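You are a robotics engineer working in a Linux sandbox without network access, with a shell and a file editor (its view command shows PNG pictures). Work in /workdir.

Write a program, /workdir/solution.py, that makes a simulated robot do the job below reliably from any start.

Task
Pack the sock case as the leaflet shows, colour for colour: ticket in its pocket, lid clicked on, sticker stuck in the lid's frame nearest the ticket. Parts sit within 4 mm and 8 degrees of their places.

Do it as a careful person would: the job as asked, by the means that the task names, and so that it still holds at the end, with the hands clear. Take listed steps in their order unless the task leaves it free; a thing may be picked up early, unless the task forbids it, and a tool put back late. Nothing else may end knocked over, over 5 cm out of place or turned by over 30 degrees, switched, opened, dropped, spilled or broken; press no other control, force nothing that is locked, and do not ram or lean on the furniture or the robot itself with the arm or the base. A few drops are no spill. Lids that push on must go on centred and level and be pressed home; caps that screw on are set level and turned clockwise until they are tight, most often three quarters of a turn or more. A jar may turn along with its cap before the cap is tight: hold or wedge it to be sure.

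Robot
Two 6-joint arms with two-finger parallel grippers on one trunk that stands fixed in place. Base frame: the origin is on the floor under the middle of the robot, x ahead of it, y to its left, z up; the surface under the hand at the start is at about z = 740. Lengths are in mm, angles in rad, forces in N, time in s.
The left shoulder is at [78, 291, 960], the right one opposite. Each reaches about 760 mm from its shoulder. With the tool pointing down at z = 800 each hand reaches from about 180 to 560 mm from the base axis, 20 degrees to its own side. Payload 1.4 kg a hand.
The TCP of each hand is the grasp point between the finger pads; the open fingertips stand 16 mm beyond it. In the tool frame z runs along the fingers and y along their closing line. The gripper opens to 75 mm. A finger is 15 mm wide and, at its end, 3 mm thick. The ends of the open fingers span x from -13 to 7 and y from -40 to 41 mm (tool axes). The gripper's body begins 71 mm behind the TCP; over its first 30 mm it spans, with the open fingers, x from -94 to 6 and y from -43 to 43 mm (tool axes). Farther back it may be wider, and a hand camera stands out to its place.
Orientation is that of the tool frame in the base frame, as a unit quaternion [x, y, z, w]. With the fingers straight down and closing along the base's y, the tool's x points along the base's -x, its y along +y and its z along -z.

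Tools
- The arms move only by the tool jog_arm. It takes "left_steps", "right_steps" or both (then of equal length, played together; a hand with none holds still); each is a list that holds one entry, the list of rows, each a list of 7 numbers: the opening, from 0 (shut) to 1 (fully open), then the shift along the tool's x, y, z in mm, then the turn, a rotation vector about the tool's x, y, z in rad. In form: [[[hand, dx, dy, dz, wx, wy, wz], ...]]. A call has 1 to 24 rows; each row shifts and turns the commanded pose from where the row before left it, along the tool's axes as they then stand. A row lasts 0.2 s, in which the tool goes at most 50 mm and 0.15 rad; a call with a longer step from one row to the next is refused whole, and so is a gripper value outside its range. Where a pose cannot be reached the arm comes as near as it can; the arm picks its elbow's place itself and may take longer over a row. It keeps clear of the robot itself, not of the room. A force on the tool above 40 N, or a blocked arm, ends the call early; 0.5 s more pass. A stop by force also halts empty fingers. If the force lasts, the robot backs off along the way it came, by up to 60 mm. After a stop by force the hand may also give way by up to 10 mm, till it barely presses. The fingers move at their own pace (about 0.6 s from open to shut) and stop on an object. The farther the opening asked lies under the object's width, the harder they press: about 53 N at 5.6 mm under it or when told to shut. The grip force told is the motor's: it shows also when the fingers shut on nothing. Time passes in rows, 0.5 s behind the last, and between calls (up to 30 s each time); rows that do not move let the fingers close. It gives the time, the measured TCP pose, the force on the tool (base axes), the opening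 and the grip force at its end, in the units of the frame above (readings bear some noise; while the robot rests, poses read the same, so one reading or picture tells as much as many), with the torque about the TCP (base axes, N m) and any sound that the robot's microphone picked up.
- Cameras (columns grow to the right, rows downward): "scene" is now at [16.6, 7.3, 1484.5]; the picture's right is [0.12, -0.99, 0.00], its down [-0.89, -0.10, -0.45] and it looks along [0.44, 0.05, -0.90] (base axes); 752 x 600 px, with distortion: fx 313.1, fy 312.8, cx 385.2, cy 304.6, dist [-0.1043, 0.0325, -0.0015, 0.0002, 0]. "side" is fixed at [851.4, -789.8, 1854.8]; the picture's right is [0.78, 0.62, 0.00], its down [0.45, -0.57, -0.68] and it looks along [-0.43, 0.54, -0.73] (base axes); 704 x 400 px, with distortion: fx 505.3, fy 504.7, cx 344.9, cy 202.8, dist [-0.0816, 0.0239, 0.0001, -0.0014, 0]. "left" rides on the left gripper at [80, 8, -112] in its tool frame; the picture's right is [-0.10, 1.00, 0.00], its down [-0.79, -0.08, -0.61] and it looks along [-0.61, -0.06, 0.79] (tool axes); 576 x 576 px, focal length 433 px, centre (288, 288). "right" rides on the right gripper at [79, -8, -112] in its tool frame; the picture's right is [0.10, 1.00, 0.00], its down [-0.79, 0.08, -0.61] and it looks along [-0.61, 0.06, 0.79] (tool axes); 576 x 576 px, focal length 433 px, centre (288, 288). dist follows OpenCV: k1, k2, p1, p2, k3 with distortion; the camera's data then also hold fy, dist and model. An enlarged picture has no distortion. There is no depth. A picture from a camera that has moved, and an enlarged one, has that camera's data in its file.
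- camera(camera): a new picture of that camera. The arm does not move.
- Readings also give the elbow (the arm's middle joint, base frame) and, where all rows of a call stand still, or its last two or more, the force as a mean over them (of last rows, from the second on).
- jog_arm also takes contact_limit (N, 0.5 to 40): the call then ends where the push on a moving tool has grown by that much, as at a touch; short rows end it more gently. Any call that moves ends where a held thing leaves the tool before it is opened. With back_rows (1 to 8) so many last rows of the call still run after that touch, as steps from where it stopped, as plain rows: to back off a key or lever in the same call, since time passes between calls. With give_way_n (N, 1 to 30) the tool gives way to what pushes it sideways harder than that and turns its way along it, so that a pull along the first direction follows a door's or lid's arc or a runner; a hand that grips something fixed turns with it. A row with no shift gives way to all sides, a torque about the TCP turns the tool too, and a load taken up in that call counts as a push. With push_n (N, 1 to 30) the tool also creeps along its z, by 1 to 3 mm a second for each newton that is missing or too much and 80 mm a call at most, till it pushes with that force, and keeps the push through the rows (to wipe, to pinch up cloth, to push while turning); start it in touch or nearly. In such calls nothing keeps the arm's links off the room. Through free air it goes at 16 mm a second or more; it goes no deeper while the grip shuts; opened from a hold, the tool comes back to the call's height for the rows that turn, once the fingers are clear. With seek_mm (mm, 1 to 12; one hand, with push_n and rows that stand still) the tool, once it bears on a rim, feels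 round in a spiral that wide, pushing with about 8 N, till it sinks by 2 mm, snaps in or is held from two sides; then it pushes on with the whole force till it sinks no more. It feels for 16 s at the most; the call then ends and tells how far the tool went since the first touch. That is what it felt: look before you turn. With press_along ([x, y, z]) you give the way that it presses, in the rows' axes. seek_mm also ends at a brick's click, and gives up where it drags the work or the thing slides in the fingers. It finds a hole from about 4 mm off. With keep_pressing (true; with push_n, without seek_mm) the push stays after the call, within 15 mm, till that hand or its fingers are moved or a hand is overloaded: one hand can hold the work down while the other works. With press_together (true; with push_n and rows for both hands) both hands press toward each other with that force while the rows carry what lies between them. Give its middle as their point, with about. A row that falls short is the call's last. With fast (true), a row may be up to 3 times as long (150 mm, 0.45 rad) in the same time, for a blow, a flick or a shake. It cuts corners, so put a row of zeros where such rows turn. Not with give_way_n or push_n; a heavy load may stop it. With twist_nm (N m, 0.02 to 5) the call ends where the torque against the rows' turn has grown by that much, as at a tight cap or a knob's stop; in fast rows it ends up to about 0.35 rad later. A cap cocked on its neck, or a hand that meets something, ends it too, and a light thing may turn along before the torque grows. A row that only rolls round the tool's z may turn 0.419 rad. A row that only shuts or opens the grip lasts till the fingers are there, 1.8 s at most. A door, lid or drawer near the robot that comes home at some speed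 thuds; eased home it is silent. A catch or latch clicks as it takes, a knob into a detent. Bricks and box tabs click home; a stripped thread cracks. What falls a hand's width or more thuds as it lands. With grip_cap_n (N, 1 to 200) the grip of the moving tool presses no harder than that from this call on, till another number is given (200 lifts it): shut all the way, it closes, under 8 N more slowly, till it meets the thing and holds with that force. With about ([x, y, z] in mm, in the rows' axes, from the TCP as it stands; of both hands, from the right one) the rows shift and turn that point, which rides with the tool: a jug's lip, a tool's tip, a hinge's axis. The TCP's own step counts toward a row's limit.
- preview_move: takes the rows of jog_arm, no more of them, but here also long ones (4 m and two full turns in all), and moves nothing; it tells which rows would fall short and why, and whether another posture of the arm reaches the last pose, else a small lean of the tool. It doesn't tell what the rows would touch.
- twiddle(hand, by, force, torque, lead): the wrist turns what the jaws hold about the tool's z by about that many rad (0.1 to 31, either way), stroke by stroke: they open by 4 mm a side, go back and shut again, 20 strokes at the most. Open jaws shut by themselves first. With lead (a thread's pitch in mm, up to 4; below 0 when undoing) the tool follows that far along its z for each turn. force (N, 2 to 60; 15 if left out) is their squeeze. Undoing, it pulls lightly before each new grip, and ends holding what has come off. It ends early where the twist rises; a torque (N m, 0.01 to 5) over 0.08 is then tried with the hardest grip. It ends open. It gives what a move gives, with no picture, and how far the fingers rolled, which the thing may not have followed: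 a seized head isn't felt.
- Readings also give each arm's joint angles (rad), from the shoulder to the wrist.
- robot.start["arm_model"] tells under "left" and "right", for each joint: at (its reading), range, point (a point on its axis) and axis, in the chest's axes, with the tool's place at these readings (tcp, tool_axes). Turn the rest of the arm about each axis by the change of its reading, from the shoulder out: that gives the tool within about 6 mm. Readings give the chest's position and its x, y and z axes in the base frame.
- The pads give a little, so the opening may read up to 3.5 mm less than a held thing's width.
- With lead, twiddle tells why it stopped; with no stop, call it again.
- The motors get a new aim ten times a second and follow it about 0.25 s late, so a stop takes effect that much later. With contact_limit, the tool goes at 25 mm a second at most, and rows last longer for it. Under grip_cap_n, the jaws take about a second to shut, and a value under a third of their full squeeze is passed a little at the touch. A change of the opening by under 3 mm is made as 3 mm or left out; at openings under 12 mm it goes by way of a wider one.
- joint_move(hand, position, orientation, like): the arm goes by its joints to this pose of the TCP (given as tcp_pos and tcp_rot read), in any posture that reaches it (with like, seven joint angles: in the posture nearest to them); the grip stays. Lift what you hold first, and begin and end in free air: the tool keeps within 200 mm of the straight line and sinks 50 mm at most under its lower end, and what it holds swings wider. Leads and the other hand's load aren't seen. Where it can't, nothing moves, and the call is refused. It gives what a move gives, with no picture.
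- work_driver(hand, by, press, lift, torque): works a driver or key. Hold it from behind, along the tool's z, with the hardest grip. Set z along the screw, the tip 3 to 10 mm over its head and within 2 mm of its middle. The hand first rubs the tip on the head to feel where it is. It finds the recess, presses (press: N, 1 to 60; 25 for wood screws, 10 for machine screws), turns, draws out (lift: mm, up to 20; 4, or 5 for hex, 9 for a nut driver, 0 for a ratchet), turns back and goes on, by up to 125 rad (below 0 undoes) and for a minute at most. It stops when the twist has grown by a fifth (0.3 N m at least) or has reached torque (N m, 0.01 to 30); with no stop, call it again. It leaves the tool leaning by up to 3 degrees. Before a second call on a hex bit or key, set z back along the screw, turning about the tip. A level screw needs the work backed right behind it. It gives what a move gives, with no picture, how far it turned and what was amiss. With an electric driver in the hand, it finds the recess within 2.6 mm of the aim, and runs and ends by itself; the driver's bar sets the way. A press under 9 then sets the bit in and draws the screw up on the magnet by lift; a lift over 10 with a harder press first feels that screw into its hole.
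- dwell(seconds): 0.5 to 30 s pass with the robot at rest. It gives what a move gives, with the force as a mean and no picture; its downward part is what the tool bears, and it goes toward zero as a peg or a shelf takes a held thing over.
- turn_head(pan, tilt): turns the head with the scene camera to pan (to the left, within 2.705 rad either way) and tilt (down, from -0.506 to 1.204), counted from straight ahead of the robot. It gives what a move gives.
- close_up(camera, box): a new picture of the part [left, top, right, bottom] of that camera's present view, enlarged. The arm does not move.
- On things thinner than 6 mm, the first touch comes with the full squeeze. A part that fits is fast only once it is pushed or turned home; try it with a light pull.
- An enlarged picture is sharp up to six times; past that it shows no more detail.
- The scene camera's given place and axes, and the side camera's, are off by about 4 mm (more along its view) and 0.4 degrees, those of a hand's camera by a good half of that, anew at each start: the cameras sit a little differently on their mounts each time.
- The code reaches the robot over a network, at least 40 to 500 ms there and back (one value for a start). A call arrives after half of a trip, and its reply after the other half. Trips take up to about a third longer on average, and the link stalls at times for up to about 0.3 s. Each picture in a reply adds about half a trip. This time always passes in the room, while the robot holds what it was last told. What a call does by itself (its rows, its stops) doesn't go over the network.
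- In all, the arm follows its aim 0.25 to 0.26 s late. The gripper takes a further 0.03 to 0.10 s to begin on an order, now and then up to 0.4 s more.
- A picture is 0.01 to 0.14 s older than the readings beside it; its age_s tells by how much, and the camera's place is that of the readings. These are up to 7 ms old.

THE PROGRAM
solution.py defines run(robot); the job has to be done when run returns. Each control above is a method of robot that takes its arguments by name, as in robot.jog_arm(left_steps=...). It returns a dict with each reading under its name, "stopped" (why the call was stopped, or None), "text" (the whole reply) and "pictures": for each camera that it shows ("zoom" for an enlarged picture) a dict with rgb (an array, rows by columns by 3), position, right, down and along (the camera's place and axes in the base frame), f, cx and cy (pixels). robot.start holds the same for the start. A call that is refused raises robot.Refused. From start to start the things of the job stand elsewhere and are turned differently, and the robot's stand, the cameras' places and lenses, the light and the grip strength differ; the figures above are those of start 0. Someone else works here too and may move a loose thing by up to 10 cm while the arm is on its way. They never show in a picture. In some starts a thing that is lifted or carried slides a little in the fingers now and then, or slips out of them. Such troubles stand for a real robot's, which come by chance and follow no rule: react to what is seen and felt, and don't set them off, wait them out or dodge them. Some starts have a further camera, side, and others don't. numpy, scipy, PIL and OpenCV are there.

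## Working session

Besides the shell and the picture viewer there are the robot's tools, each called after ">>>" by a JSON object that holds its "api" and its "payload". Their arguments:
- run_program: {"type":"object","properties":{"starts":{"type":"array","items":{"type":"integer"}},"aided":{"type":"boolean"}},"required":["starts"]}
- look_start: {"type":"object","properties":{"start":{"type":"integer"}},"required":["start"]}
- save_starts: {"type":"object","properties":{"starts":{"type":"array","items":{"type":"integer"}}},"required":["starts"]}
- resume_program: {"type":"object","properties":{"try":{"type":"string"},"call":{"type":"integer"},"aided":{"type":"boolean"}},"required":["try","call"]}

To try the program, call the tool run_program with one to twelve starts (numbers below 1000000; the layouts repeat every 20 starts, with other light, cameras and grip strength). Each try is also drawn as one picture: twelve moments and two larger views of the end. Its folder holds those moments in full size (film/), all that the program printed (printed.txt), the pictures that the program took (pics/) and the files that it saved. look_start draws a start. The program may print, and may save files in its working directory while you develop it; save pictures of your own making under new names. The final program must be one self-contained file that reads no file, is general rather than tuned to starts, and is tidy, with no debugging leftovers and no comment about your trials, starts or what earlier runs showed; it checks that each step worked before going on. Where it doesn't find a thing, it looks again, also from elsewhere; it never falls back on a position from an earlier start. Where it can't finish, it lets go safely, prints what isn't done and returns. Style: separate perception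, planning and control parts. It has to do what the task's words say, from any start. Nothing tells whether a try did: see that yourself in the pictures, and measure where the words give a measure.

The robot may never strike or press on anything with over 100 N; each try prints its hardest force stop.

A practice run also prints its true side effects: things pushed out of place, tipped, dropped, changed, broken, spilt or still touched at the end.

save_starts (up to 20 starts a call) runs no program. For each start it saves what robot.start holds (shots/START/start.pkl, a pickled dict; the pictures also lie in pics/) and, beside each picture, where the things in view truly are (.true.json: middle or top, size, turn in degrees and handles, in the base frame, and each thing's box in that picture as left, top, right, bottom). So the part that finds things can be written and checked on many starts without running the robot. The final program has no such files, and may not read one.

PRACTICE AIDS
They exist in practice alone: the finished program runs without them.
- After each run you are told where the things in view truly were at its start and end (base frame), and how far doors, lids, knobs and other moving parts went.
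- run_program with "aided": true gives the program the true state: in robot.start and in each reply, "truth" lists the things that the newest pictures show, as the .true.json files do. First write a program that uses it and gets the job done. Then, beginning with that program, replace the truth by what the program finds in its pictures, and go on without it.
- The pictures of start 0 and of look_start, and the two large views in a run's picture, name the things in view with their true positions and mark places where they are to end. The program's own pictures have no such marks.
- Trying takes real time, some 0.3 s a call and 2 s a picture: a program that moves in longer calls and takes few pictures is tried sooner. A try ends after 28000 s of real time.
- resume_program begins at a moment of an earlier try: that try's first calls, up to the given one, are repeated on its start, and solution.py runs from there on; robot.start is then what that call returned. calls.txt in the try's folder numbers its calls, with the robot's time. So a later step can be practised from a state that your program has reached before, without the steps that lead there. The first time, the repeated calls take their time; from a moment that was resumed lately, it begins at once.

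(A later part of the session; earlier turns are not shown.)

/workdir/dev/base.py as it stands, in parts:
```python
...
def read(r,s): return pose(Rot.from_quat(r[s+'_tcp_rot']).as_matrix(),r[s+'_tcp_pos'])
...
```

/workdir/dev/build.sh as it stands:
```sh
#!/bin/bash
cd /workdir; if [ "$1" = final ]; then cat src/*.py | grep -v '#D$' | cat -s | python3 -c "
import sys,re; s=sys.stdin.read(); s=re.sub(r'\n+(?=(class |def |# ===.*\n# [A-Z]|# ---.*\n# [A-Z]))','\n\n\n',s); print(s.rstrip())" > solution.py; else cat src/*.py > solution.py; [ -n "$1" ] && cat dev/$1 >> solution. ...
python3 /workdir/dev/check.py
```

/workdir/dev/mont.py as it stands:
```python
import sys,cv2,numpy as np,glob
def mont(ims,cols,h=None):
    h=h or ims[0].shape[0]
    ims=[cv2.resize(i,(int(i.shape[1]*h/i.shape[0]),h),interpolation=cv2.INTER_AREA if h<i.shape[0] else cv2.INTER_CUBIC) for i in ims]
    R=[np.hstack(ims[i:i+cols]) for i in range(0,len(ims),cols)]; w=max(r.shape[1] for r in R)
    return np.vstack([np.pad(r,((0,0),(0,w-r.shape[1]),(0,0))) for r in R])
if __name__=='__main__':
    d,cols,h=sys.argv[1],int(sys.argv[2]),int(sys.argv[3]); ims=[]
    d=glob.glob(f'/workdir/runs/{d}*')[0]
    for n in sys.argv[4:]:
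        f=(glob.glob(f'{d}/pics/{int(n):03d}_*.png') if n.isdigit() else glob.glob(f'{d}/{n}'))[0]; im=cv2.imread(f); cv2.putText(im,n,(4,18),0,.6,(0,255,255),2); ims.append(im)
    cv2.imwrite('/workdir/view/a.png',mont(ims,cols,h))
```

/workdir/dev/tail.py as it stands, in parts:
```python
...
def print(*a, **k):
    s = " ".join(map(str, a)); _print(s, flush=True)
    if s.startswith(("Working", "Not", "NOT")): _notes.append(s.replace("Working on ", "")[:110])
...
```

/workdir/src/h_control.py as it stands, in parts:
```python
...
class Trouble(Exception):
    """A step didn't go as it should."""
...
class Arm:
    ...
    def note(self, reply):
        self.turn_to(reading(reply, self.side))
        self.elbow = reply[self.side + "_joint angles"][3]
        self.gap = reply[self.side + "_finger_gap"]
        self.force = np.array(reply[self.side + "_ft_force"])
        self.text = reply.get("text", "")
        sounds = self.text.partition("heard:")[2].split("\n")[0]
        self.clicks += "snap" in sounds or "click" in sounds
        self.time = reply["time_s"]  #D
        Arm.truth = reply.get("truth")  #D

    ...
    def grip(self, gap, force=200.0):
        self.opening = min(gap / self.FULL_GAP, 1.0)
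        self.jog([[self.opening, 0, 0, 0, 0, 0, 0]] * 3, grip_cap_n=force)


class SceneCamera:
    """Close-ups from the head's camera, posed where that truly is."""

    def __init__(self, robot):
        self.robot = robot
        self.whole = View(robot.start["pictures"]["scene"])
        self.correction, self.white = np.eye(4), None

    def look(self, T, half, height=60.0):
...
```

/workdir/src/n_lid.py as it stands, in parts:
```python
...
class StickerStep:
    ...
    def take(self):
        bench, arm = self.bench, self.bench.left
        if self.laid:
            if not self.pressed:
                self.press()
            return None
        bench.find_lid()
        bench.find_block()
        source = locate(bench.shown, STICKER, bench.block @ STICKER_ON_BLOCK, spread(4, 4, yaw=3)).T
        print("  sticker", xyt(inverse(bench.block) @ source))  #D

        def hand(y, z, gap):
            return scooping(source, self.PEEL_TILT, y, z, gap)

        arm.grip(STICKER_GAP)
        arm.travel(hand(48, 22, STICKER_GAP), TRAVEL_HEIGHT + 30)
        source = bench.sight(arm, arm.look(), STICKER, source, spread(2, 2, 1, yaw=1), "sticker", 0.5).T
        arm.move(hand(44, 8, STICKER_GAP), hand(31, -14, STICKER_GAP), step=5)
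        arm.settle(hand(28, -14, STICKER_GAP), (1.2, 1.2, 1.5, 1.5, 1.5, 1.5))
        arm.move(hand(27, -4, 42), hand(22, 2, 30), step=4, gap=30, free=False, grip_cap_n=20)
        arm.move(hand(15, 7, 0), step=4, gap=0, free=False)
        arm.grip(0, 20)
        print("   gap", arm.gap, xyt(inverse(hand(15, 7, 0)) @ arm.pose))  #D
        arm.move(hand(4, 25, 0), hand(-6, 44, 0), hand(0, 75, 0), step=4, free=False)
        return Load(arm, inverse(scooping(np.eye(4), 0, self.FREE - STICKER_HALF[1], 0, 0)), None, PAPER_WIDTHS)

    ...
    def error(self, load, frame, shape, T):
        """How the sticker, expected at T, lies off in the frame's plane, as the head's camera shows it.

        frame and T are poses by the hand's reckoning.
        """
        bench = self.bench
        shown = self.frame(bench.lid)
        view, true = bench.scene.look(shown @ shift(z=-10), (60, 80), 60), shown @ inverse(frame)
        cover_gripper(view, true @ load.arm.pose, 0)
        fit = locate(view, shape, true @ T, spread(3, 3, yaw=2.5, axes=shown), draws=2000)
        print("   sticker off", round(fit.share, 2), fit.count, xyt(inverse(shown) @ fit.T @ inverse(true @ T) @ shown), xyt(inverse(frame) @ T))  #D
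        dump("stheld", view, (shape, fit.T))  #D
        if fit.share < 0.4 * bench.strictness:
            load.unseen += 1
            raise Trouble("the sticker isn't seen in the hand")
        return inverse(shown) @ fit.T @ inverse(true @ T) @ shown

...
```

>>> {"api": "resume_program", "payload": {"try": "051_start123", "call": 764, "aided": true}}

```text
start 123: the program ran to its end; ended at 1585 s after 7 calls; force stops 0; side effects: none; picture: runs/052_start123/film.png
truly, at the start (base frame, mm): long divider middle [346.0, -310.0, 774.0], turned -90.0 degrees; long divider middle [321.0, -310.0, 774.0], turned -90.0 degrees; short divider middle [296.0, -310.0, 774.0], turned -90.0 degrees; short divider middle [271.0, -310.0, 774.0], turned -90.0 degrees; short divider middle [246.0, -310.0, 774.0], turned -90.0 degrees; pink ticket middle [221.0, -310.0, 786.0], turned -90.0 degrees; teal rolled face cloth middle [255.0, 246.0, 782.0], turned 18.0 degrees; white rolled face cloth middle [546.0, 246.0, 782.0], turned 93.0 degrees; white rolled face cloth middle [522.0, 422.0, 782.0], turned -85.0 degrees; teal rolled face cloth middle [244.0, 417.0, 782.0], turned -144.0 degrees; red sock roll middle [421.0, 234.0, 782.0], turned -147.0 degrees; yellow sock roll middle [509.0, 309.0, 782.0], turned 96.0 degrees; red sock roll middle [421.0, 428.0, 782.0], turned 165.0 degrees; yellow sock roll middle [415.0, 328.0, 782.0], turned -121.0 degrees; black sock roll middle [510.0, 164.0, 782.0], turned -74.0 degrees; black sock roll middle [330.0, 182.0, 782.0], turned 99.0 degrees
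truly, at the end (base frame, mm): long divider middle [486.0, -9.0, 774.0], turned 90.0 degrees; long divider middle [428.0, -9.0, 774.0], turned 90.0 degrees; short divider middle [456.0, 50.0, 774.0], turned 0.0 degrees; short divider middle [457.0, -8.0, 774.0], turned 0.0 degrees; short divider middle [456.0, -67.0, 774.0], turned 0.0 degrees; pink ticket middle [350.0, -8.0, 786.0], turned -90.0 degrees; teal rolled face cloth middle [515.0, -96.0, 786.0], turned 66.0 degrees; white rolled face cloth middle [515.0, -38.0, 786.0], turned 47.0 degrees; white rolled face cloth middle [515.0, 20.0, 786.0], turned -159.0 degrees; teal rolled face cloth middle [514.0, 78.0, 786.0], turned 158.0 degrees; red sock roll middle [458.0, -38.0, 786.0], turned -177.0 degrees; yellow sock roll middle [455.0, 20.0, 786.0], turned 56.0 degrees; red sock roll middle [456.0, 77.0, 786.0], turned 118.0 degrees; yellow sock roll middle [455.0, -94.0, 786.0], turned 179.0 degrees; black sock roll middle [397.0, 20.0, 786.0], turned 121.0 degrees; black sock roll middle [397.0, 78.0, 786.0], turned 99.0 degrees
start 1574.8 0.8 0.0
dwell 1578.9 0.8 0.0
joint 1580.2 0.8 0.1
time_s: 1580.2
left_tcp_pos: [269.8, 491.2, 982.6]
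left_tcp_rot: [-0.378, 0.925, -0.008, 0.017]
left_ft_force: [0.3, -0.6, -0.8]
left_torque: [0.05, 0.03, -0.02]
left_finger_gap: 0.8
left_finger_force: 0.1
left_joint angles: [-0.759, 0.188, 0.0, 1.604, 1.323, 1.543, 0.019]
left_elbow: [110.9, 348.0, 1219.2]
right_tcp_pos: [265.6, -492.0, 988.1]
right_tcp_rot: [0.404, 0.914, 0.016, 0.012]
right_ft_force: [2.2, -2.4, 0.5]
right_torque: [0.01, -0.04, 0.01]
right_finger_gap: 33.5
right_finger_force: 0.2
right_joint angles: [-0.782, 0.194, 0.0, 1.58, 1.358, 1.534, 0.051]
right_elbow: [110.1, -349.9, 1219.1]
chest position: [0.0, 0.1, 959.9]
chest axes: [[1.0, 0.0, 0.0], [0.0, 1.0, 0.0], [0.0, 0.0, 1.0]]
head pan, tilt: [0.061, 1.093]
dwell 1584.3 0.8 0.1
```

```bash
cd /workdir; ls runs/052_start123/pics/*.png; python3 - <<'E'
import glob,cv2,sys
sys.path.insert(0,'dev')
from mont import mont
ims=[cv2.imread(f) for f in sorted(glob.glob('runs/052_start123/pics/*left.png'))]
cv2.imwrite('view/a.png',mont(ims,5,360))
E
cat > solution.py <<'E'
def run(robot):
    def show(tag, r): print(tag, r["time_s"], r["left_finger_gap"], r["left_finger_force"], r["left_ft_force"])
    show("start", robot.start); print(robot.start["text"][-300:])
    robot.camera(camera="left")
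    show("dwell", robot.dwell(seconds=2))
    for k in range(2):
        show("shut", robot.jog_arm(left_steps=[[[0,0,0,0,0,0,0]]*3], grip_cap_n=20))
    show("shut60", robot.jog_arm(left_steps=[[[0,0,0,0,0,0,0]]*3], grip_cap_n=200))
    robot.camera(camera="left")
E
```

```text
runs/052_start123/pics/829_left.png
runs/052_start123/pics/831_left.png
runs/052_start123/pics/833_left.png
runs/052_start123/pics/835_left.png
```

View /workdir/view/a.png

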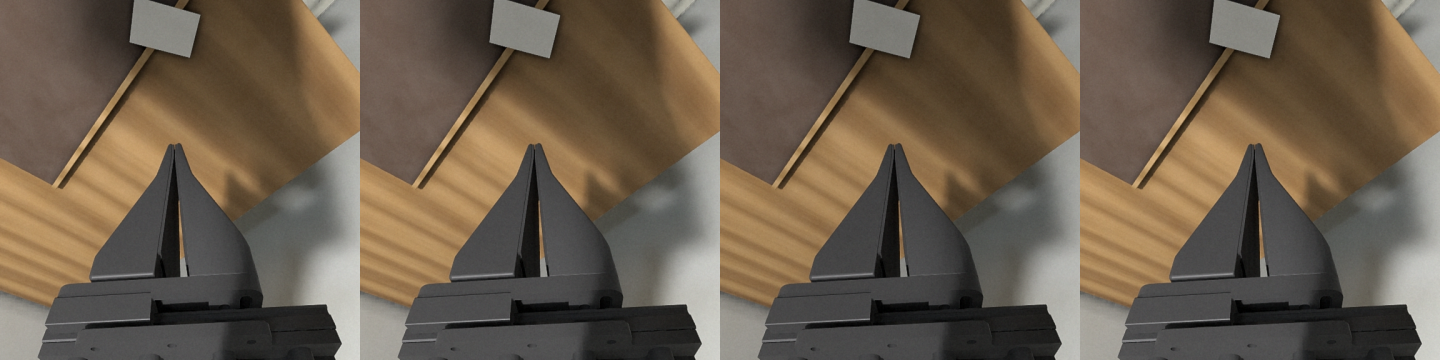

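>>> {"api": "resume_program", "payload": {"try": "051_start123", "call": 756, "aided": true}}

```text
start 123: the program ran to its end; ended at 1560 s after 6 calls; force stops 0; side effects: case sticker is still touched; picture: runs/053_start123/film.png
truly, at the start (base frame, mm): long divider middle [346.0, -310.0, 774.0], turned -90.0 degrees; long divider middle [321.0, -310.0, 774.0], turned -90.0 degrees; short divider middle [296.0, -310.0, 774.0], turned -90.0 degrees; short divider middle [271.0, -310.0, 774.0], turned -90.0 degrees; short divider middle [246.0, -310.0, 774.0], turned -90.0 degrees; pink ticket middle [221.0, -310.0, 786.0], turned -90.0 degrees; teal rolled face cloth middle [255.0, 246.0, 782.0], turned 18.0 degrees; white rolled face cloth middle [546.0, 246.0, 782.0], turned 93.0 degrees; white rolled face cloth middle [522.0, 422.0, 782.0], turned -85.0 degrees; teal rolled face cloth middle [244.0, 417.0, 782.0], turned -144.0 degrees; red sock roll middle [421.0, 234.0, 782.0], turned -147.0 degrees; yellow sock roll middle [509.0, 309.0, 782.0], turned 96.0 degrees; red sock roll middle [421.0, 428.0, 782.0], turned 165.0 degrees; yellow sock roll middle [415.0, 328.0, 782.0], turned -121.0 degrees; black sock roll middle [510.0, 164.0, 782.0], turned -74.0 degrees; black sock roll middle [330.0, 182.0, 782.0], turned 99.0 degrees
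truly, at the end (base frame, mm): long divider middle [486.0, -9.0, 774.0], turned 90.0 degrees; long divider middle [428.0, -9.0, 774.0], turned 90.0 degrees; short divider middle [456.0, 50.0, 774.0], turned 0.0 degrees; short divider middle [457.0, -8.0, 774.0], turned 0.0 degrees; short divider middle [456.0, -67.0, 774.0], turned 0.0 degrees; pink ticket middle [350.0, -8.0, 786.0], turned -90.0 degrees; teal rolled face cloth middle [515.0, -96.0, 786.0], turned 66.0 degrees; white rolled face cloth middle [515.0, -38.0, 786.0], turned 47.0 degrees; white rolled face cloth middle [515.0, 20.0, 786.0], turned -159.0 degrees; teal rolled face cloth middle [514.0, 78.0, 786.0], turned 158.0 degrees; red sock roll middle [458.0, -38.0, 786.0], turned -177.0 degrees; yellow sock roll middle [455.0, 20.0, 786.0], turned 56.0 degrees; red sock roll middle [456.0, 77.0, 786.0], turned 118.0 degrees; yellow sock roll middle [455.0, -94.0, 786.0], turned 179.0 degrees; black sock roll middle [397.0, 20.0, 786.0], turned 121.0 degrees; black sock roll middle [397.0, 78.0, 786.0], turned 99.0 degrees
start 1552.2 0.8 0.2 [-2.1, 0.7, 2.0]
.0
right_joint angles: [-0.78, 0.197, 0.0, 1.576, 1.358, 1.532, 0.051]
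right_elbow: [111.1, -349.9, 1219.1]
left joints allow a turn about the tool's z of: [2.967, -1.222]
chest position: [0.0, 0.1, 959.9]
chest axes: [[1.0, 0.0, 0.0], [0.0, 1.0, 0.0], [0.0, 0.0, 1.0]]
head pan, tilt: [0.061, 1.093]
dwell 1555.4 0.8 0.0 [-1.3, -1.4, 1.8]
shut 1556.7 0.8 0.2 [-0.3, 0.3, 1.5]
shut 1558.1 0.8 0.0 [-1.8, 0.0, 1.8]
shut60 1559.5 0.8 0.0 [-1.4, 0.6, 2.2]
```

```bash
cd /workdir && cat > solution.py <<'E'
def run(robot):
    def show(tag, r): print(tag, r["time_s"], r["left_finger_gap"], r["left_finger_force"], r["left_ft_force"])
    show("start", robot.start)
    for g in (4, 6):
        show("open", robot.jog_arm(left_steps=[[[g/75,0,0,0,0,0,0]]*3], grip_cap_n=20))
        show("shut", robot.jog_arm(left_steps=[[[0,0,0,0,0,0,0]]*3], grip_cap_n=20))
        show("dwell", robot.dwell(seconds=1))
    show("open", robot.jog_arm(left_steps=[[[6/75,0,0,0,0,0,0]]*3], grip_cap_n=200))
    show("shut", robot.jog_arm(left_steps=[[[0,0,0,0,0,0,0]]*3], grip_cap_n=200))
E
grep -n "gap\|grip" src/l_cards.py src/m_rolls.py | cut -c1-170
```

```text
src/l_cards.py:24:        arm.grip(CARD_GAP)
src/l_cards.py:56:    def aim(self, load, case, gap, height, tilt=0.0, side=0.0, swing=0.0):
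src/l_cards.py:63:        return load.hand(case @ load.place @ shift(side, end * (self.play - gap), height) @ corner
src/l_cards.py:67:        """The gap and the height of the card's near lower corner."""
src/l_cards.py:79:    def seat(self, load, case, gap):
src/l_cards.py:82:        arm.move(self.aim(load, case, gap, -7), step=5, free=False)
src/l_cards.py:87:        arm.grip(CARD_GAP)
src/l_cards.py:173:        for gap, push, depth in ((4.5, 4, 7), (8, 6, 5), (11, 8, 9)):
src/l_cards.py:174:            self.enter(load, case, gap, push, depth)
src/l_cards.py:182:    def enter(self, load, case, gap, push, depth):
src/l_cards.py:185:        over, inside = (self.aim(load, case, gap, height, self.TILT) for height in (mouth + 5, mouth - depth))
src/l_cards.py:204:        gap = min(self.where(load, case)[0], 1.5) + 0.4 * (not self.between_guides)
src/l_cards.py:206:            level_over = self.aim(load, case, gap, gate - start)
src/l_cards.py:210:            arm.move(*[self.aim(load, case, gap - 0.7, gate - max(4 + 2 * k, start),
src/l_cards.py:217:            if near < gate - 7 and far < gate - 3 and self.seat(load, case, gap):
src/l_cards.py:267:        load.arm.move(*[self.aim(load, case, gap, self.mouth - depth, tilt)
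src/l_cards.py:268:                        for gap, depth, tilt in ((-3.5, 8, self.TILT), (-3, 9, 0), (-1.5, 15, 0))], step=3, free=False)
src/l_cards.py:269:        gap, height = self.where(load, case)
src/l_cards.py:272:        return height < self.mouth - 7 and abs(aside) < 3.2 and self.seat(load, case, gap + 0.5)
src/m_rolls.py:7:    arm.grip(ROLL_GAPS[0])
src/m_rolls.py:100:            arm.grip(ROLL_GAPS[1])
src/m_rolls.py:107:        arm.grip(ROLL_GAPS[1])
src/m_rolls.py:175:        arm.grip(arm.FULL_GAP)
src/m_rolls.py:210:        arm.grip(arm.FULL_GAP)
```

>>> {"api": "resume_program", "payload": {"try": "051_start123", "call": 756, "aided": true}}

```text
start 123: the program ran to its end; ended at 1565 s after 8 calls; force stops 0; side effects: case sticker is still touched; picture: runs/054_start123/film.png
truly, at the start (base frame, mm): long divider middle [346.0, -310.0, 774.0], turned -90.0 degrees; long divider middle [321.0, -310.0, 774.0], turned -90.0 degrees; short divider middle [296.0, -310.0, 774.0], turned -90.0 degrees; short divider middle [271.0, -310.0, 774.0], turned -90.0 degrees; short divider middle [246.0, -310.0, 774.0], turned -90.0 degrees; pink ticket middle [221.0, -310.0, 786.0], turned -90.0 degrees; teal rolled face cloth middle [255.0, 246.0, 782.0], turned 18.0 degrees; white rolled face cloth middle [546.0, 246.0, 782.0], turned 93.0 degrees; white rolled face cloth middle [522.0, 422.0, 782.0], turned -85.0 degrees; teal rolled face cloth middle [244.0, 417.0, 782.0], turned -144.0 degrees; red sock roll middle [421.0, 234.0, 782.0], turned -147.0 degrees; yellow sock roll middle [509.0, 309.0, 782.0], turned 96.0 degrees; red sock roll middle [421.0, 428.0, 782.0], turned 165.0 degrees; yellow sock roll middle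 [415.0, 328.0, 782.0], turned -121.0 degrees; black sock roll middle [510.0, 164.0, 782.0], turned -74.0 degrees; black sock roll middle [330.0, 182.0, 782.0], turned 99.0 degrees
truly, at the end (base frame, mm): long divider middle [486.0, -9.0, 774.0], turned 90.0 degrees; long divider middle [428.0, -9.0, 774.0], turned 90.0 degrees; short divider middle [456.0, 50.0, 774.0], turned 0.0 degrees; short divider middle [457.0, -8.0, 774.0], turned 0.0 degrees; short divider middle [456.0, -67.0, 774.0], turned 0.0 degrees; pink ticket middle [350.0, -8.0, 786.0], turned -90.0 degrees; teal rolled face cloth middle [515.0, -96.0, 786.0], turned 66.0 degrees; white rolled face cloth middle [515.0, -38.0, 786.0], turned 47.0 degrees; white rolled face cloth middle [515.0, 20.0, 786.0], turned -159.0 degrees; teal rolled face cloth middle [514.0, 78.0, 786.0], turned 158.0 degrees; red sock roll middle [458.0, -38.0, 786.0], turned -177.0 degrees; yellow sock roll middle [455.0, 20.0, 786.0], turned 56.0 degrees; red sock roll middle [456.0, 77.0, 786.0], turned 118.0 degrees; yellow sock roll middle [455.0, -94.0, 786.0], turned 179.0 degrees; black sock roll middle [397.0, 20.0, 786.0], turned 121.0 degrees; black sock roll middle [397.0, 78.0, 786.0], turned 99.0 degrees
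start 1552.2 0.8 0.2 [-2.1, 0.7, 2.0]
open 1553.5 3.4 0.1 [-2.4, -0.7, 2.1]
shut 1555.0 0.3 52.4 [-2.2, -0.1, 2.5]
dwell 1556.8 0.3 52.1 [-1.8, 0.3, 1.3]
open 1558.3 6.5 0.0 [0.8, -1.4, 1.7]
shut 1559.9 0.5 17.7 [-0.6, -0.3, 2.0]
dwell 1561.6 0.5 17.6 [-0.3, -0.3, 1.8]
open 1563.0 7.0 0.1 [0.9, 0.0, 1.7]
shut 1564.5 0.3 55.0 [1.3, -1.3, 1.1]
```

```bash
cd /workdir && python3 - <<'E'
def sub(f,a,b):
    s=open(f).read(); assert s.count(a)==1,(f,a,s.count(a)); open(f,'w').write(s.replace(a,b))
H,N='src/h_control.py','src/n_lid.py'
sub(H,'''        self.gap = reply[self.side + "_finger_gap"]
''','''        self.gap, self.squeeze = reply[self.side + "_finger_gap"], reply[self.side + "_finger_force"]
''')
sub(H,'''* 3, grip_cap_n=force)
''','''* 3, grip_cap_n=force)

    def pinch(self, force):
        """Shuts the fingers till they squeeze; where they stop short, they open a little and shut anew."""
        for _ in range(3):
            self.grip(0, force)
            if self.squeeze > 3:
                return
            self.grip(self.gap + 6, force)
        raise Trouble(f"the {self.side} hand's fingers don't squeeze")
''')
sub(N,"        arm.grip(0, 20)\n","        arm.pinch(20)\n")
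sub(N,'"sticker", 0.5).T','"sticker", 0.85).T')
sub(N,"if fit.share < 0.4 * bench.strictness:","if fit.share < max(0.4 * bench.strictness, 0.3):")
E
grep -h "sight sticker" runs/043*/printed.txt runs/051*/printed.txt | awk '{printf "%s ",$3}'; echo; dev/build.sh final; cp solution.py dev/final_v2.py; grep -c "#D" solution.py; awk 'length>120' solution.py | wc -l; grep -n "open(\|pickle\|truth\|dump" solution.py
```

```text
1.0 1.0 1.0 1.0 1.0 1.0 1.0 1.0 1.0 1.0 0.53 0.35 0.38 0.41 1.0 1.0 1.0 1.0 1.0 1.0 
0
0
```

>>> {"api": "run_program", "payload": {"starts": [131,134,136,137,140,142,143,146]}}

```text
start 131: the program ran to its end; ended at 1725 s after 759 calls; force stops 0; side effects: none; picture: runs/055_start131/film.png
truly, at the start (base frame, mm): long divider middle [296.0, -210.0, 774.0], turned -90.0 degrees; long divider middle [271.0, -210.0, 774.0], turned -90.0 degrees; short divider middle [246.0, -210.0, 774.0], turned -90.0 degrees; short divider middle [221.0, -210.0, 774.0], turned -90.0 degrees; short divider middle [196.0, -210.0, 774.0], turned -90.0 degrees; pink ticket middle [171.0, -210.0, 786.0], turned -90.0 degrees; teal rolled face cloth middle [193.0, 313.0, 782.0], turned 155.0 degrees; white rolled face cloth middle [253.0, 195.0, 782.0], turned -2.0 degrees; white rolled face cloth middle [469.0, 528.0, 782.0], turned 94.0 degrees; teal rolled face cloth middle [270.0, 428.0, 782.0], turned 51.0 degrees; red sock roll middle [365.0, 346.0, 782.0], turned 98.0 degrees; yellow sock roll middle [460.0, 428.0, 782.0], turned 145.0 degrees; red sock roll middle [365.0, 510.0, 782.0], turned -168.0 degrees; yellow sock roll middle [365.0, 428.0, 782.0], turned -121.0 degrees; black sock roll middle [512.0, 262.0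, 782.0], turned -163.0 degrees; black sock roll middle [352.0, 262.0, 782.0], turned -33.0 degrees
truly, at the end (base frame, mm): long divider middle [436.0, 90.0, 774.0], turned -90.0 degrees; long divider middle [378.0, 90.0, 774.0], turned -90.0 degrees; short divider middle [407.0, 149.0, 774.0], turned -180.0 degrees; short divider middle [407.0, 91.0, 774.0], turned -180.0 degrees; short divider middle [408.0, 33.0, 774.0], turned -180.0 degrees; pink ticket middle [303.0, 92.0, 786.0], turned -90.0 degrees; teal rolled face cloth middle [466.0, 3.0, 786.0], turned 18.0 degrees; white rolled face cloth middle [468.0, 120.0, 786.0], turned -17.0 degrees; white rolled face cloth middle [467.0, 62.0, 786.0], turned 4.0 degrees; teal rolled face cloth middle [467.0, 179.0, 786.0], turned 8.0 degrees; red sock roll middle [408.0, 62.0, 786.0], turned 38.0 degrees; yellow sock roll middle [407.0, 121.0, 786.0], turned 86.0 degrees; red sock roll middle [408.0, 179.0, 786.0], turned 147.0 degrees; yellow sock roll middle [407.0, 4.0, 786.0], turned 165.0 degrees; black sock roll middle [348.0, 177.0, 786.0], turned 166.0 degrees; black sock roll middle [349.0, 119.0, 786.0], turned -64.0 degrees
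The case is packed.

start 134: the program ran to its end; ended at 1777 s after 906 calls; force stops 0; side effects: none; picture: runs/055_start134/film.png
truly, at the start (base frame, mm): long divider middle [296.0, -210.0, 774.0], turned -90.0 degrees; long divider middle [271.0, -210.0, 774.0], turned -90.0 degrees; short divider middle [246.0, -210.0, 774.0], turned -90.0 degrees; short divider middle [221.0, -210.0, 774.0], turned -90.0 degrees; short divider middle [196.0, -210.0, 774.0], turned -90.0 degrees; pink ticket middle [171.0, -210.0, 786.0], turned -90.0 degrees; teal rolled face cloth middle [288.0, 345.0, 782.0], turned -128.0 degrees; white rolled face cloth middle [490.0, 359.0, 782.0], turned -71.0 degrees; white rolled face cloth middle [444.0, 527.0, 782.0], turned 116.0 degrees; teal rolled face cloth middle [194.0, 346.0, 782.0], turned 52.0 degrees; red sock roll middle [365.0, 346.0, 782.0], turned 98.0 degrees; yellow sock roll middle [495.0, 441.0, 782.0], turned -102.0 degrees; red sock roll middle [365.0, 510.0, 782.0], turned -168.0 degrees; yellow sock roll middle [342.0, 417.0, 782.0], turned -97.0 degrees; black sock roll middle [492.0, 271.0, 782.0], turned -81.0 degrees; black sock roll middle [237.0, 182.0, 782.0], turned 0.0 degrees
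truly, at the end (base frame, mm): long divider middle [436.0, 90.0, 774.0], turned -90.0 degrees; long divider middle [378.0, 89.0, 774.0], turned -90.0 degrees; short divider middle [407.0, 148.0, 774.0], turned -180.0 degrees; short divider middle [407.0, 90.0, 774.0], turned -180.0 degrees; short divider middle [407.0, 32.0, 774.0], turned 180.0 degrees; pink ticket middle [303.0, 91.0, 786.0], turned -90.0 degrees; teal rolled face cloth middle [465.0, 178.0, 786.0], turned -158.0 degrees; white rolled face cloth middle [464.0, 62.0, 786.0], turned -146.0 degrees; white rolled face cloth middle [464.0, 119.0, 786.0], turned 39.0 degrees; teal rolled face cloth middle [465.0, 3.0, 786.0], turned -98.0 degrees; red sock roll middle [405.0, 60.0, 786.0], turned -53.0 degrees; yellow sock roll middle [406.0, 121.0, 786.0], turned -161.0 degrees; red sock roll middle [406.0, 177.0, 786.0], turned 147.0 degrees; yellow sock roll middle [406.0, 4.0, 786.0], turned 98.0 degrees; black sock roll middle [347.0, 177.0, 786.0], turned -110.0 degrees; black sock roll middle [348.0, 118.0, 786.0], turned -104.0 degrees
Working on the things found and within reach: the right hand's camera doesn't show the lid where it should be
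The case is packed.

start 136: the program ran to its end; ended at 2065 s after 1019 calls; force stops 0; side effects: none; picture: runs/055_start136/film.png
truly, at the start (base frame, mm): long divider middle [346.0, -310.0, 774.0], turned -90.0 degrees; long divider middle [321.0, -310.0, 774.0], turned -90.0 degrees; short divider middle [296.0, -310.0, 774.0], turned -90.0 degrees; short divider middle [271.0, -310.0, 774.0], turned -90.0 degrees; short divider middle [246.0, -310.0, 774.0], turned -90.0 degrees; pink ticket middle [221.0, -310.0, 786.0], turned -90.0 degrees; teal rolled face cloth middle [320.0, 246.0, 782.0], turned -90.0 degrees; white rolled face cloth middle [535.0, 233.0, 782.0], turned -142.0 degrees; white rolled face cloth middle [488.0, 418.0, 782.0], turned 180.0 degrees; teal rolled face cloth middle [403.0, 297.0, 782.0], turned -51.0 degrees; red sock roll middle [421.0, 418.0, 782.0], turned -159.0 degrees; yellow sock roll middle [287.0, 350.0, 782.0], turned 97.0 degrees; red sock roll middle [245.0, 181.0, 782.0], turned -100.0 degrees; yellow sock roll middle [618.0, 422.0, 764.0], turned -95.0 degrees; black sock roll middle [338.0, 161.0, 782.0], turned -5.0 degrees; black sock roll middle [288.0, 98.0, 782.0], turned -1.0 degrees
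truly, at the end (base frame, mm): long divider middle [487.0, -8.0, 774.0], turned 90.0 degrees; long divider middle [428.0, -8.0, 774.0], turned 90.0 degrees; short divider middle [457.0, 51.0, 774.0], turned 0.0 degrees; short divider middle [458.0, -7.0, 774.0], turned 0.0 degrees; short divider middle [458.0, -66.0, 774.0], turned 0.0 degrees; pink ticket middle [354.0, -7.0, 786.0], turned -90.0 degrees; teal rolled face cloth middle [514.0, -92.0, 786.0], turned -104.0 degrees; white rolled face cloth middle [515.0, -35.0, 786.0], turned 159.0 degrees; white rolled face cloth middle [515.0, 21.0, 786.0], turned 102.0 degrees; teal rolled face cloth middle [514.0, 78.0, 786.0], turned -80.0 degrees; red sock roll middle [457.0, 77.0, 786.0], turned 157.0 degrees; yellow sock roll middle [457.0, 21.0, 786.0], turned 36.0 degrees; red sock roll middle [455.0, -36.0, 786.0], turned -70.0 degrees; yellow sock roll middle [457.0, -94.0, 786.0], turned 131.0 degrees; black sock roll middle [399.0, 80.0, 786.0], turned -4.0 degrees; black sock roll middle [398.0, 20.0, 786.0], turned -91.0 degrees
The case is packed.

start 137: the program ran to its end; ended at 1748 s after 870 calls; force stops 0; side effects: none; picture: runs/055_start137/film.png
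truly, at the start (base frame, mm): long divider middle [296.0, -260.0, 774.0], turned -90.0 degrees; long divider middle [271.0, -260.0, 774.0], turned -90.0 degrees; short divider middle [246.0, -260.0, 774.0], turned -90.0 degrees; short divider middle [221.0, -260.0, 774.0], turned -90.0 degrees; short divider middle [196.0, -260.0, 774.0], turned -90.0 degrees; pink ticket middle [171.0, -260.0, 786.0], turned -90.0 degrees; teal rolled face cloth middle [270.0, 296.0, 782.0], turned -90.0 degrees; white rolled face cloth middle [443.0, 285.0, 782.0], turned 7.0 degrees; white rolled face cloth middle [486.0, 466.0, 782.0], turned -157.0 degrees; teal rolled face cloth middle [186.0, 358.0, 782.0], turned 5.0 degrees; red sock roll middle [354.0, 300.0, 782.0], turned 8.0 degrees; yellow sock roll middle [574.0, 357.0, 764.0], turned 91.0 degrees; red sock roll middle [191.0, 453.0, 782.0], turned -1.0 degrees; yellow sock roll middle [365.0, 378.0, 782.0], turned -121.0 degrees; black sock roll middle [514.0, 235.0, 782.0], turned -143.0 degrees; black sock roll middle [220.0, 200.0, 782.0], turned 37.0 degrees
truly, at the end (base frame, mm): long divider middle [436.0, 41.0, 774.0], turned -90.0 degrees; long divider middle [378.0, 41.0, 774.0], turned -90.0 degrees; short divider middle [407.0, 99.0, 774.0], turned -180.0 degrees; short divider middle [407.0, 41.0, 774.0], turned -180.0 degrees; short divider middle [406.0, -16.0, 774.0], turned -180.0 degrees; pink ticket middle [302.0, 40.0, 786.0], turned -90.0 degrees; teal rolled face cloth middle [466.0, 129.0, 786.0], turned -121.0 degrees; white rolled face cloth middle [466.0, 70.0, 786.0], turned -53.0 degrees; white rolled face cloth middle [466.0, 12.0, 786.0], turned 129.0 degrees; teal rolled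 face cloth middle [464.0, -47.0, 786.0], turned 79.0 degrees; red sock roll middle [405.0, 129.0, 786.0], turned -20.0 degrees; yellow sock roll middle [406.0, -45.0, 786.0], turned 79.0 degrees; red sock roll middle [407.0, 13.0, 786.0], turned -122.0 degrees; yellow sock roll middle [407.0, 68.0, 786.0], turned 89.0 degrees; black sock roll middle [347.0, 70.0, 786.0], turned 67.0 degrees; black sock roll middle [349.0, 128.0, 786.0], turned 37.0 degrees
Working on a white roll in its cell: the left hand's camera doesn't show the white roll where it should be
The case is packed.

start 140: the program ran to its end; ended at 1686 s after 807 calls; force stops 0; side effects: none; picture: runs/055_start140/film.png
truly, at the start (base frame, mm): long divider middle [346.0, -310.0, 774.0], turned -90.0 degrees; long divider middle [321.0, -310.0, 774.0], turned -90.0 degrees; short divider middle [296.0, -310.0, 774.0], turned -90.0 degrees; short divider middle [271.0, -310.0, 774.0], turned -90.0 degrees; short divider middle [246.0, -310.0, 774.0], turned -90.0 degrees; pink ticket middle [221.0, -310.0, 786.0], turned -90.0 degrees; teal rolled face cloth middle [297.0, 288.0, 782.0], turned -4.0 degrees; white rolled face cloth middle [447.0, 164.0, 782.0], turned -164.0 degrees; white rolled face cloth middle [499.0, 368.0, 782.0], turned 179.0 degrees; teal rolled face cloth middle [321.0, 367.0, 782.0], turned -179.0 degrees; red sock roll middle [415.0, 246.0, 782.0], turned 98.0 degrees; yellow sock roll middle [540.0, 285.0, 782.0], turned 10.0 degrees; red sock roll middle [415.0, 410.0, 782.0], turned -168.0 degrees; yellow sock roll middle [415.0, 328.0, 782.0], turned -121.0 degrees; black sock roll middle [258.0, 81.0, 782.0], turned 27.0 degrees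; black sock roll middle [302.0, 176.0, 782.0], turned -7.0 degrees
truly, at the end (base frame, mm): long divider middle [485.0, -9.0, 774.0], turned 90.0 degrees; long divider middle [427.0, -10.0, 774.0], turned 90.0 degrees; short divider middle [456.0, 48.0, 774.0], turned 0.0 degrees; short divider middle [456.0, -9.0, 774.0], turned 0.0 degrees; short divider middle [456.0, -68.0, 774.0], turned 0.0 degrees; pink ticket middle [350.0, -11.0, 786.0], turned -90.0 degrees; teal rolled face cloth middle [513.0, -95.0, 786.0], turned -122.0 degrees; white rolled face cloth middle [514.0, 19.0, 786.0], turned 152.0 degrees; white rolled face cloth middle [514.0, -38.0, 786.0], turned 92.0 degrees; teal rolled face cloth middle [513.0, 78.0, 786.0], turned 140.0 degrees; red sock roll middle [455.0, -36.0, 786.0], turned 58.0 degrees; yellow sock roll middle [456.0, 19.0, 786.0], turned -34.0 degrees; red sock roll middle [456.0, 77.0, 786.0], turned 147.0 degrees; yellow sock roll middle [456.0, -96.0, 786.0], turned 158.0 degrees; black sock roll middle [396.0, 20.0, 786.0], turned -63.0 degrees; black sock roll middle [397.0, 78.0, 786.0], turned -8.0 degrees
Working on a yellow roll in its cell: the left hand's camera doesn't show the yellow roll where it should be
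The case is packed.

start 142: the program ran to its end; ended at 1951 s after 1039 calls; force stops 0; side effects: none; picture: runs/055_start142/film.png
truly, at the start (base frame, mm): long divider middle [346.0, -410.0, 774.0], turned -90.0 degrees; long divider middle [321.0, -410.0, 774.0], turned -90.0 degrees; short divider middle [296.0, -410.0, 774.0], turned -90.0 degrees; short divider middle [271.0, -410.0, 774.0], turned -90.0 degrees; short divider middle [246.0, -410.0, 774.0], turned -90.0 degrees; pink ticket middle [221.0, -410.0, 786.0], turned -90.0 degrees; teal rolled face cloth middle [242.0, 66.0, 782.0], turned -14.0 degrees; white rolled face cloth middle [550.0, 169.0, 782.0], turned 164.0 degrees; white rolled face cloth middle [538.0, 313.0, 782.0], turned -82.0 degrees; teal rolled face cloth middle [258.0, 192.0, 782.0], turned 178.0 degrees; red sock roll middle [271.0, -3.0, 782.0], turned 92.0 degrees; yellow sock roll middle [492.0, 238.0, 782.0], turned -78.0 degrees; red sock roll middle [443.0, 317.0, 782.0], turned -113.0 degrees; yellow sock roll middle [415.0, 228.0, 782.0], turned -121.0 degrees; black sock roll middle [510.0, 64.0, 782.0], turned -74.0 degrees; black sock roll middle [338.0, 132.0, 782.0], turned 162.0 degrees
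truly, at the end (base frame, mm): long divider middle [486.0, -110.0, 774.0], turned 90.0 degrees; long divider middle [428.0, -110.0, 774.0], turned 90.0 degrees; short divider middle [457.0, -53.0, 774.0], turned 0.0 degrees; short divider middle [456.0, -110.0, 774.0], turned 1.0 degrees; short divider middle [456.0, -168.0, 774.0], turned 0.0 degrees; pink ticket middle [350.0, -109.0, 786.0], turned -90.0 degrees; teal rolled face cloth middle [514.0, -197.0, 786.0], turned 67.0 degrees; white rolled face cloth middle [515.0, -137.0, 786.0], turned 91.0 degrees; white rolled face cloth middle [515.0, -80.0, 786.0], turned -140.0 degrees; teal rolled face cloth middle [513.0, -23.0, 786.0], turned -136.0 degrees; red sock roll middle [457.0, -136.0, 786.0], turned 107.0 degrees; yellow sock roll middle [457.0, -198.0, 786.0], turned -108.0 degrees; red sock roll middle [457.0, -24.0, 786.0], turned -144.0 degrees; yellow sock roll middle [456.0, -79.0, 786.0], turned 177.0 degrees; black sock roll middle [399.0, -78.0, 786.0], turned -105.0 degrees; black sock roll middle [398.0, -22.0, 786.0], turned 163.0 degrees
Working on a teal roll in its cell: the left arm was stopped: stopped in row 14 (left hand): the held thing left the tool; the commanded pose is now the measured one
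Working on a teal roll stood up: no hand can move the lying teal roll
Working on a teal roll stood up: no hand can move the lying teal roll
Working on a teal roll stood up: no hand can move the lying teal roll
Working on a teal roll stood up: no hand can move the lying teal roll
Working on a teal roll stood up: no hand can move the lying teal roll
Working on a teal roll stood up: no hand can move the lying teal roll
Working on a teal roll stood up: no hand can move the lying teal roll
Working on a teal roll stood up: no hand can move the lying teal roll
Working on a teal roll stood up: no hand can move the lying teal roll
Working on a teal roll stood up: no hand can move the lying teal roll
Working on the lid clicked on: the right arm was stopped: stopped in row 6 (right hand): the held thing left the tool; the commanded pose is now the measured one
The case is packed.

start 143: the program ran to its end; ended at 1826 s after 844 calls; force stops 0; side effects: none; picture: runs/055_start143/film.png
truly, at the start (base frame, mm): long divider middle [346.0, -310.0, 774.0], turned -90.0 degrees; long divider middle [321.0, -310.0, 774.0], turned -90.0 degrees; short divider middle [296.0, -310.0, 774.0], turned -90.0 degrees; short divider middle [271.0, -310.0, 774.0], turned -90.0 degrees; short divider middle [246.0, -310.0, 774.0], turned -90.0 degrees; pink ticket middle [221.0, -310.0, 786.0], turned -90.0 degrees; teal rolled face cloth middle [255.0, 246.0, 782.0], turned 18.0 degrees; white rolled face cloth middle [546.0, 246.0, 782.0], turned 93.0 degrees; white rolled face cloth middle [522.0, 422.0, 782.0], turned -85.0 degrees; teal rolled face cloth middle [244.0, 417.0, 782.0], turned -144.0 degrees; red sock roll middle [421.0, 234.0, 782.0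], turned -147.0 degrees; yellow sock roll middle [509.0, 309.0, 782.0], turned 96.0 degrees; red sock roll middle [421.0, 428.0, 782.0], turned 165.0 degrees; yellow sock roll middle [415.0, 328.0, 782.0], turned -121.0 degrees; black sock roll middle [510.0, 164.0, 782.0], turned -74.0 degrees; black sock roll middle [330.0, 182.0, 782.0], turned 99.0 degrees
truly, at the end (base frame, mm): long divider middle [486.0, -10.0, 774.0], turned 90.0 degrees; long divider middle [427.0, -10.0, 774.0], turned 90.0 degrees; short divider middle [457.0, 47.0, 774.0], turned 0.0 degrees; short divider middle [457.0, -9.0, 774.0], turned 0.0 degrees; short divider middle [457.0, -67.0, 774.0], turned 0.0 degrees; pink ticket middle [350.0, -9.0, 786.0], turned -90.0 degrees; teal rolled face cloth middle [514.0, -95.0, 786.0], turned -19.0 degrees; white rolled face cloth middle [516.0, -38.0, 786.0], turned 47.0 degrees; white rolled face cloth middle [514.0, 20.0, 786.0], turned -158.0 degrees; teal rolled face cloth middle [515.0, 77.0, 786.0], turned 158.0 degrees; red sock roll middle [456.0, 78.0, 786.0], turned -157.0 degrees; yellow sock roll middle [457.0, 21.0, 786.0], turned 51.0 degrees; red sock roll middle [456.0, -39.0, 786.0], turned 91.0 degrees; yellow sock roll middle [454.0, -95.0, 786.0], turned 179.0 degrees; black sock roll middle [398.0, 20.0, 786.0], turned 124.0 degrees; black sock roll middle [398.0, 76.0, 786.0], turned 99.0 degrees
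Working on a teal roll in its cell: the left hand's camera doesn't show the teal roll where it should be
The case is packed.

start 146: the program ran to its end; ended at 1626 s after 884 calls; force stops 0; side effects: none; picture: runs/055_start146/film.png
truly, at the start (base frame, mm): long divider middle [346.0, -360.0, 774.0], turned -90.0 degrees; long divider middle [321.0, -360.0, 774.0], turned -90.0 degrees; short divider middle [296.0, -360.0, 774.0], turned -90.0 degrees; short divider middle [271.0, -360.0, 774.0], turned -90.0 degrees; short divider middle [246.0, -360.0, 774.0], turned -90.0 degrees; pink ticket middle [221.0, -360.0, 786.0], turned -90.0 degrees; teal rolled face cloth middle [320.0, 196.0, 782.0], turned -90.0 degrees; white rolled face cloth middle [425.0, 269.0, 782.0], turned -106.0 degrees; white rolled face cloth middle [510.0, 360.0, 782.0], turned 4.0 degrees; teal rolled face cloth middle [241.0, 220.0, 782.0], turned 16.0 degrees; red sock roll middle [243.0, 139.0, 782.0], turned 165.0 degrees; yellow sock roll middle [319.0, 267.0, 782.0], turned 131.0 degrees; red sock roll middle [415.0, 360.0, 782.0], turned -168.0 degrees; yellow sock roll middle [243.0, 295.0, 782.0], turned -171.0 degrees; black sock roll middle [543.0, 111.0, 782.0], turned 157.0 degrees; black sock roll middle [271.0, 29.0, 782.0], turned -46.0 degrees
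truly, at the end (base frame, mm): long divider middle [486.0, -60.0, 774.0], turned 90.0 degrees; long divider middle [428.0, -60.0, 774.0], turned 90.0 degrees; short divider middle [457.0, -1.0, 774.0], turned 0.0 degrees; short divider middle [456.0, -60.0, 774.0], turned 0.0 degrees; short divider middle [456.0, -117.0, 774.0], turned 0.0 degrees; pink ticket middle [353.0, -62.0, 786.0], turned -90.0 degrees; teal rolled face cloth middle [516.0, 28.0, 786.0], turned -120.0 degrees; white rolled face cloth middle [515.0, -31.0, 786.0], turned -167.0 degrees; white rolled face cloth middle [515.0, -89.0, 786.0], turned -72.0 degrees; teal rolled face cloth middle [515.0, -145.0, 786.0], turned -45.0 degrees; red sock roll middle [455.0, 30.0, 786.0], turned 179.0 degrees; yellow sock roll middle [458.0, -28.0, 786.0], turned 115.0 degrees; red sock roll middle [455.0, -87.0, 786.0], turned 110.0 degrees; yellow sock roll middle [457.0, -146.0, 786.0], turned 130.0 degrees; black sock roll middle [398.0, -31.0, 786.0], turned 110.0 degrees; black sock roll middle [398.0, 29.0, 786.0], turned -33.0 degrees
The case is packed.
```

```bash
cd /workdir && python3 dev/ends.py 055; for d in runs/055_*; do echo "## $d"; grep "^Working\|^Not\|^Clearing\|^The case" $d/printed.txt | cut -c1-150; done
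```

```text
055_start131 lid 0.65 sticker 0.72 off [-2.5 -0.1] 0.3 deg | ['The case is packed.'] 0
055_start134 lid 0.40 sticker 0.81 off [-0.4  0.9] -0.1 deg | ['The case is packed.'] 1
055_start136 lid 0.88 sticker 1.00 off [1.1 0.3] -0.2 deg | ['The case is packed.'] 0
055_start137 lid 0.98 sticker 1.00 off [-1.3  0.3] 0.0 deg | ['The case is packed.'] 1
055_start140 lid 0.74 sticker 0.50 off [-2.6  0.6] 0.1 deg | ['The case is packed.'] 1
055_start142 lid 0.71 sticker 0.50 off [0.4 0.9] 0.1 deg | ['The case is packed.'] 12
055_start143 lid 0.82 sticker 1.00 off [-1.3  1.8] 0.3 deg | ['The case is packed.'] 1
055_start146 lid 0.37 sticker 0.50 off [-2.6  0.1] -1.4 deg | ['The case is packed.'] 0
## runs/055_start131
The case is packed.
## runs/055_start134
Working on the things found and within reach: the right hand's camera doesn't show the lid where it should be
The case is packed.
## runs/055_start136
The case is packed.
## runs/055_start137
Working on a white roll in its cell: the left hand's camera doesn't show the white roll where it should be
The case is packed.
## runs/055_start140
Working on a yellow roll in its cell: the left hand's camera doesn't show the yellow roll where it should be
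The case is packed.
## runs/055_start142
Working on a teal roll in its cell: the left arm was stopped: stopped in row 14 (left hand): the held thing left the tool; the commanded pose is now t
Working on a teal roll stood up: no hand can move the lying teal roll
Working on a teal roll stood up: no hand can move the lying teal roll
Working on a teal roll stood up: no hand can move the lying teal roll
Working on a teal roll stood up: no hand can move the lying teal roll
Working on a teal roll stood up: no hand can move the lying teal roll
Working on a teal roll stood up: no hand can move the lying teal roll
Working on a teal roll stood up: no hand can move the lying teal roll
Working on a teal roll stood up: no hand can move the lying teal roll
Working on a teal roll stood up: no hand can move the lying teal roll
Working on a teal roll stood up: no hand can move the lying teal roll
Working on the lid clicked on: the right arm was stopped: stopped in row 6 (right hand): the held thing left the tool; the commanded pose is now the m
The case is packed.
## runs/055_start143
Working on a teal roll in its cell: the left hand's camera doesn't show the teal roll where it should be
The case is packed.
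## runs/055_start146
The case is packed.
```

View /workdir/view/a.png

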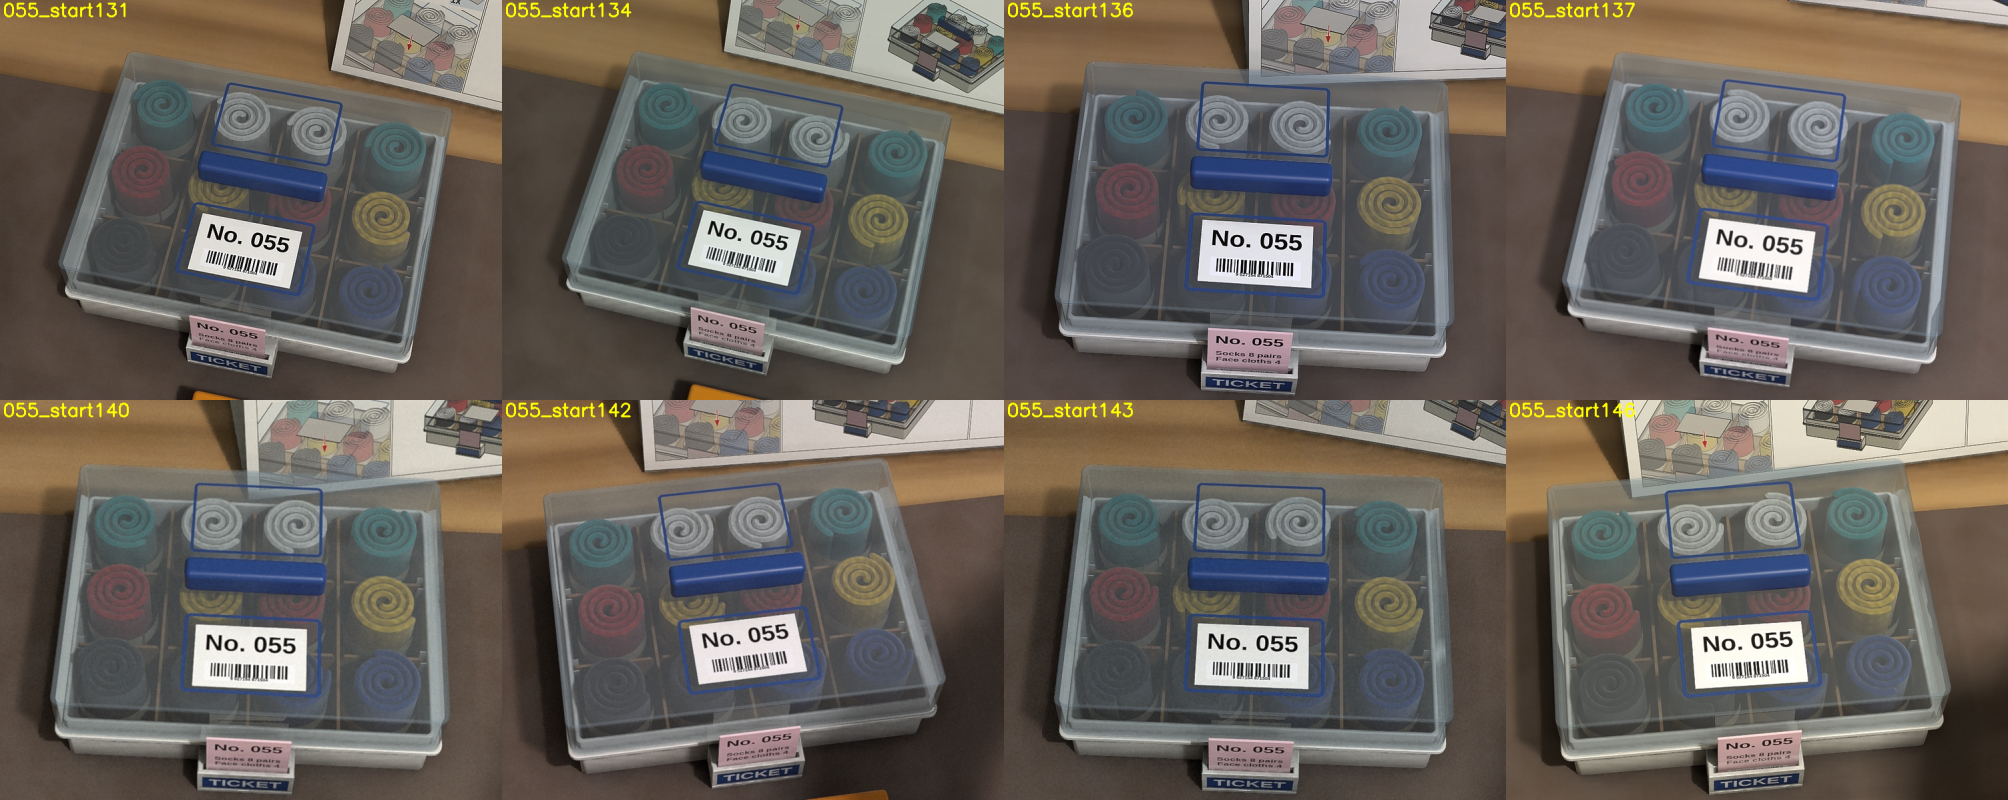

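```bash
cd /workdir && cmp solution.py dev/final_v2.py && echo same
```

```text
same
```

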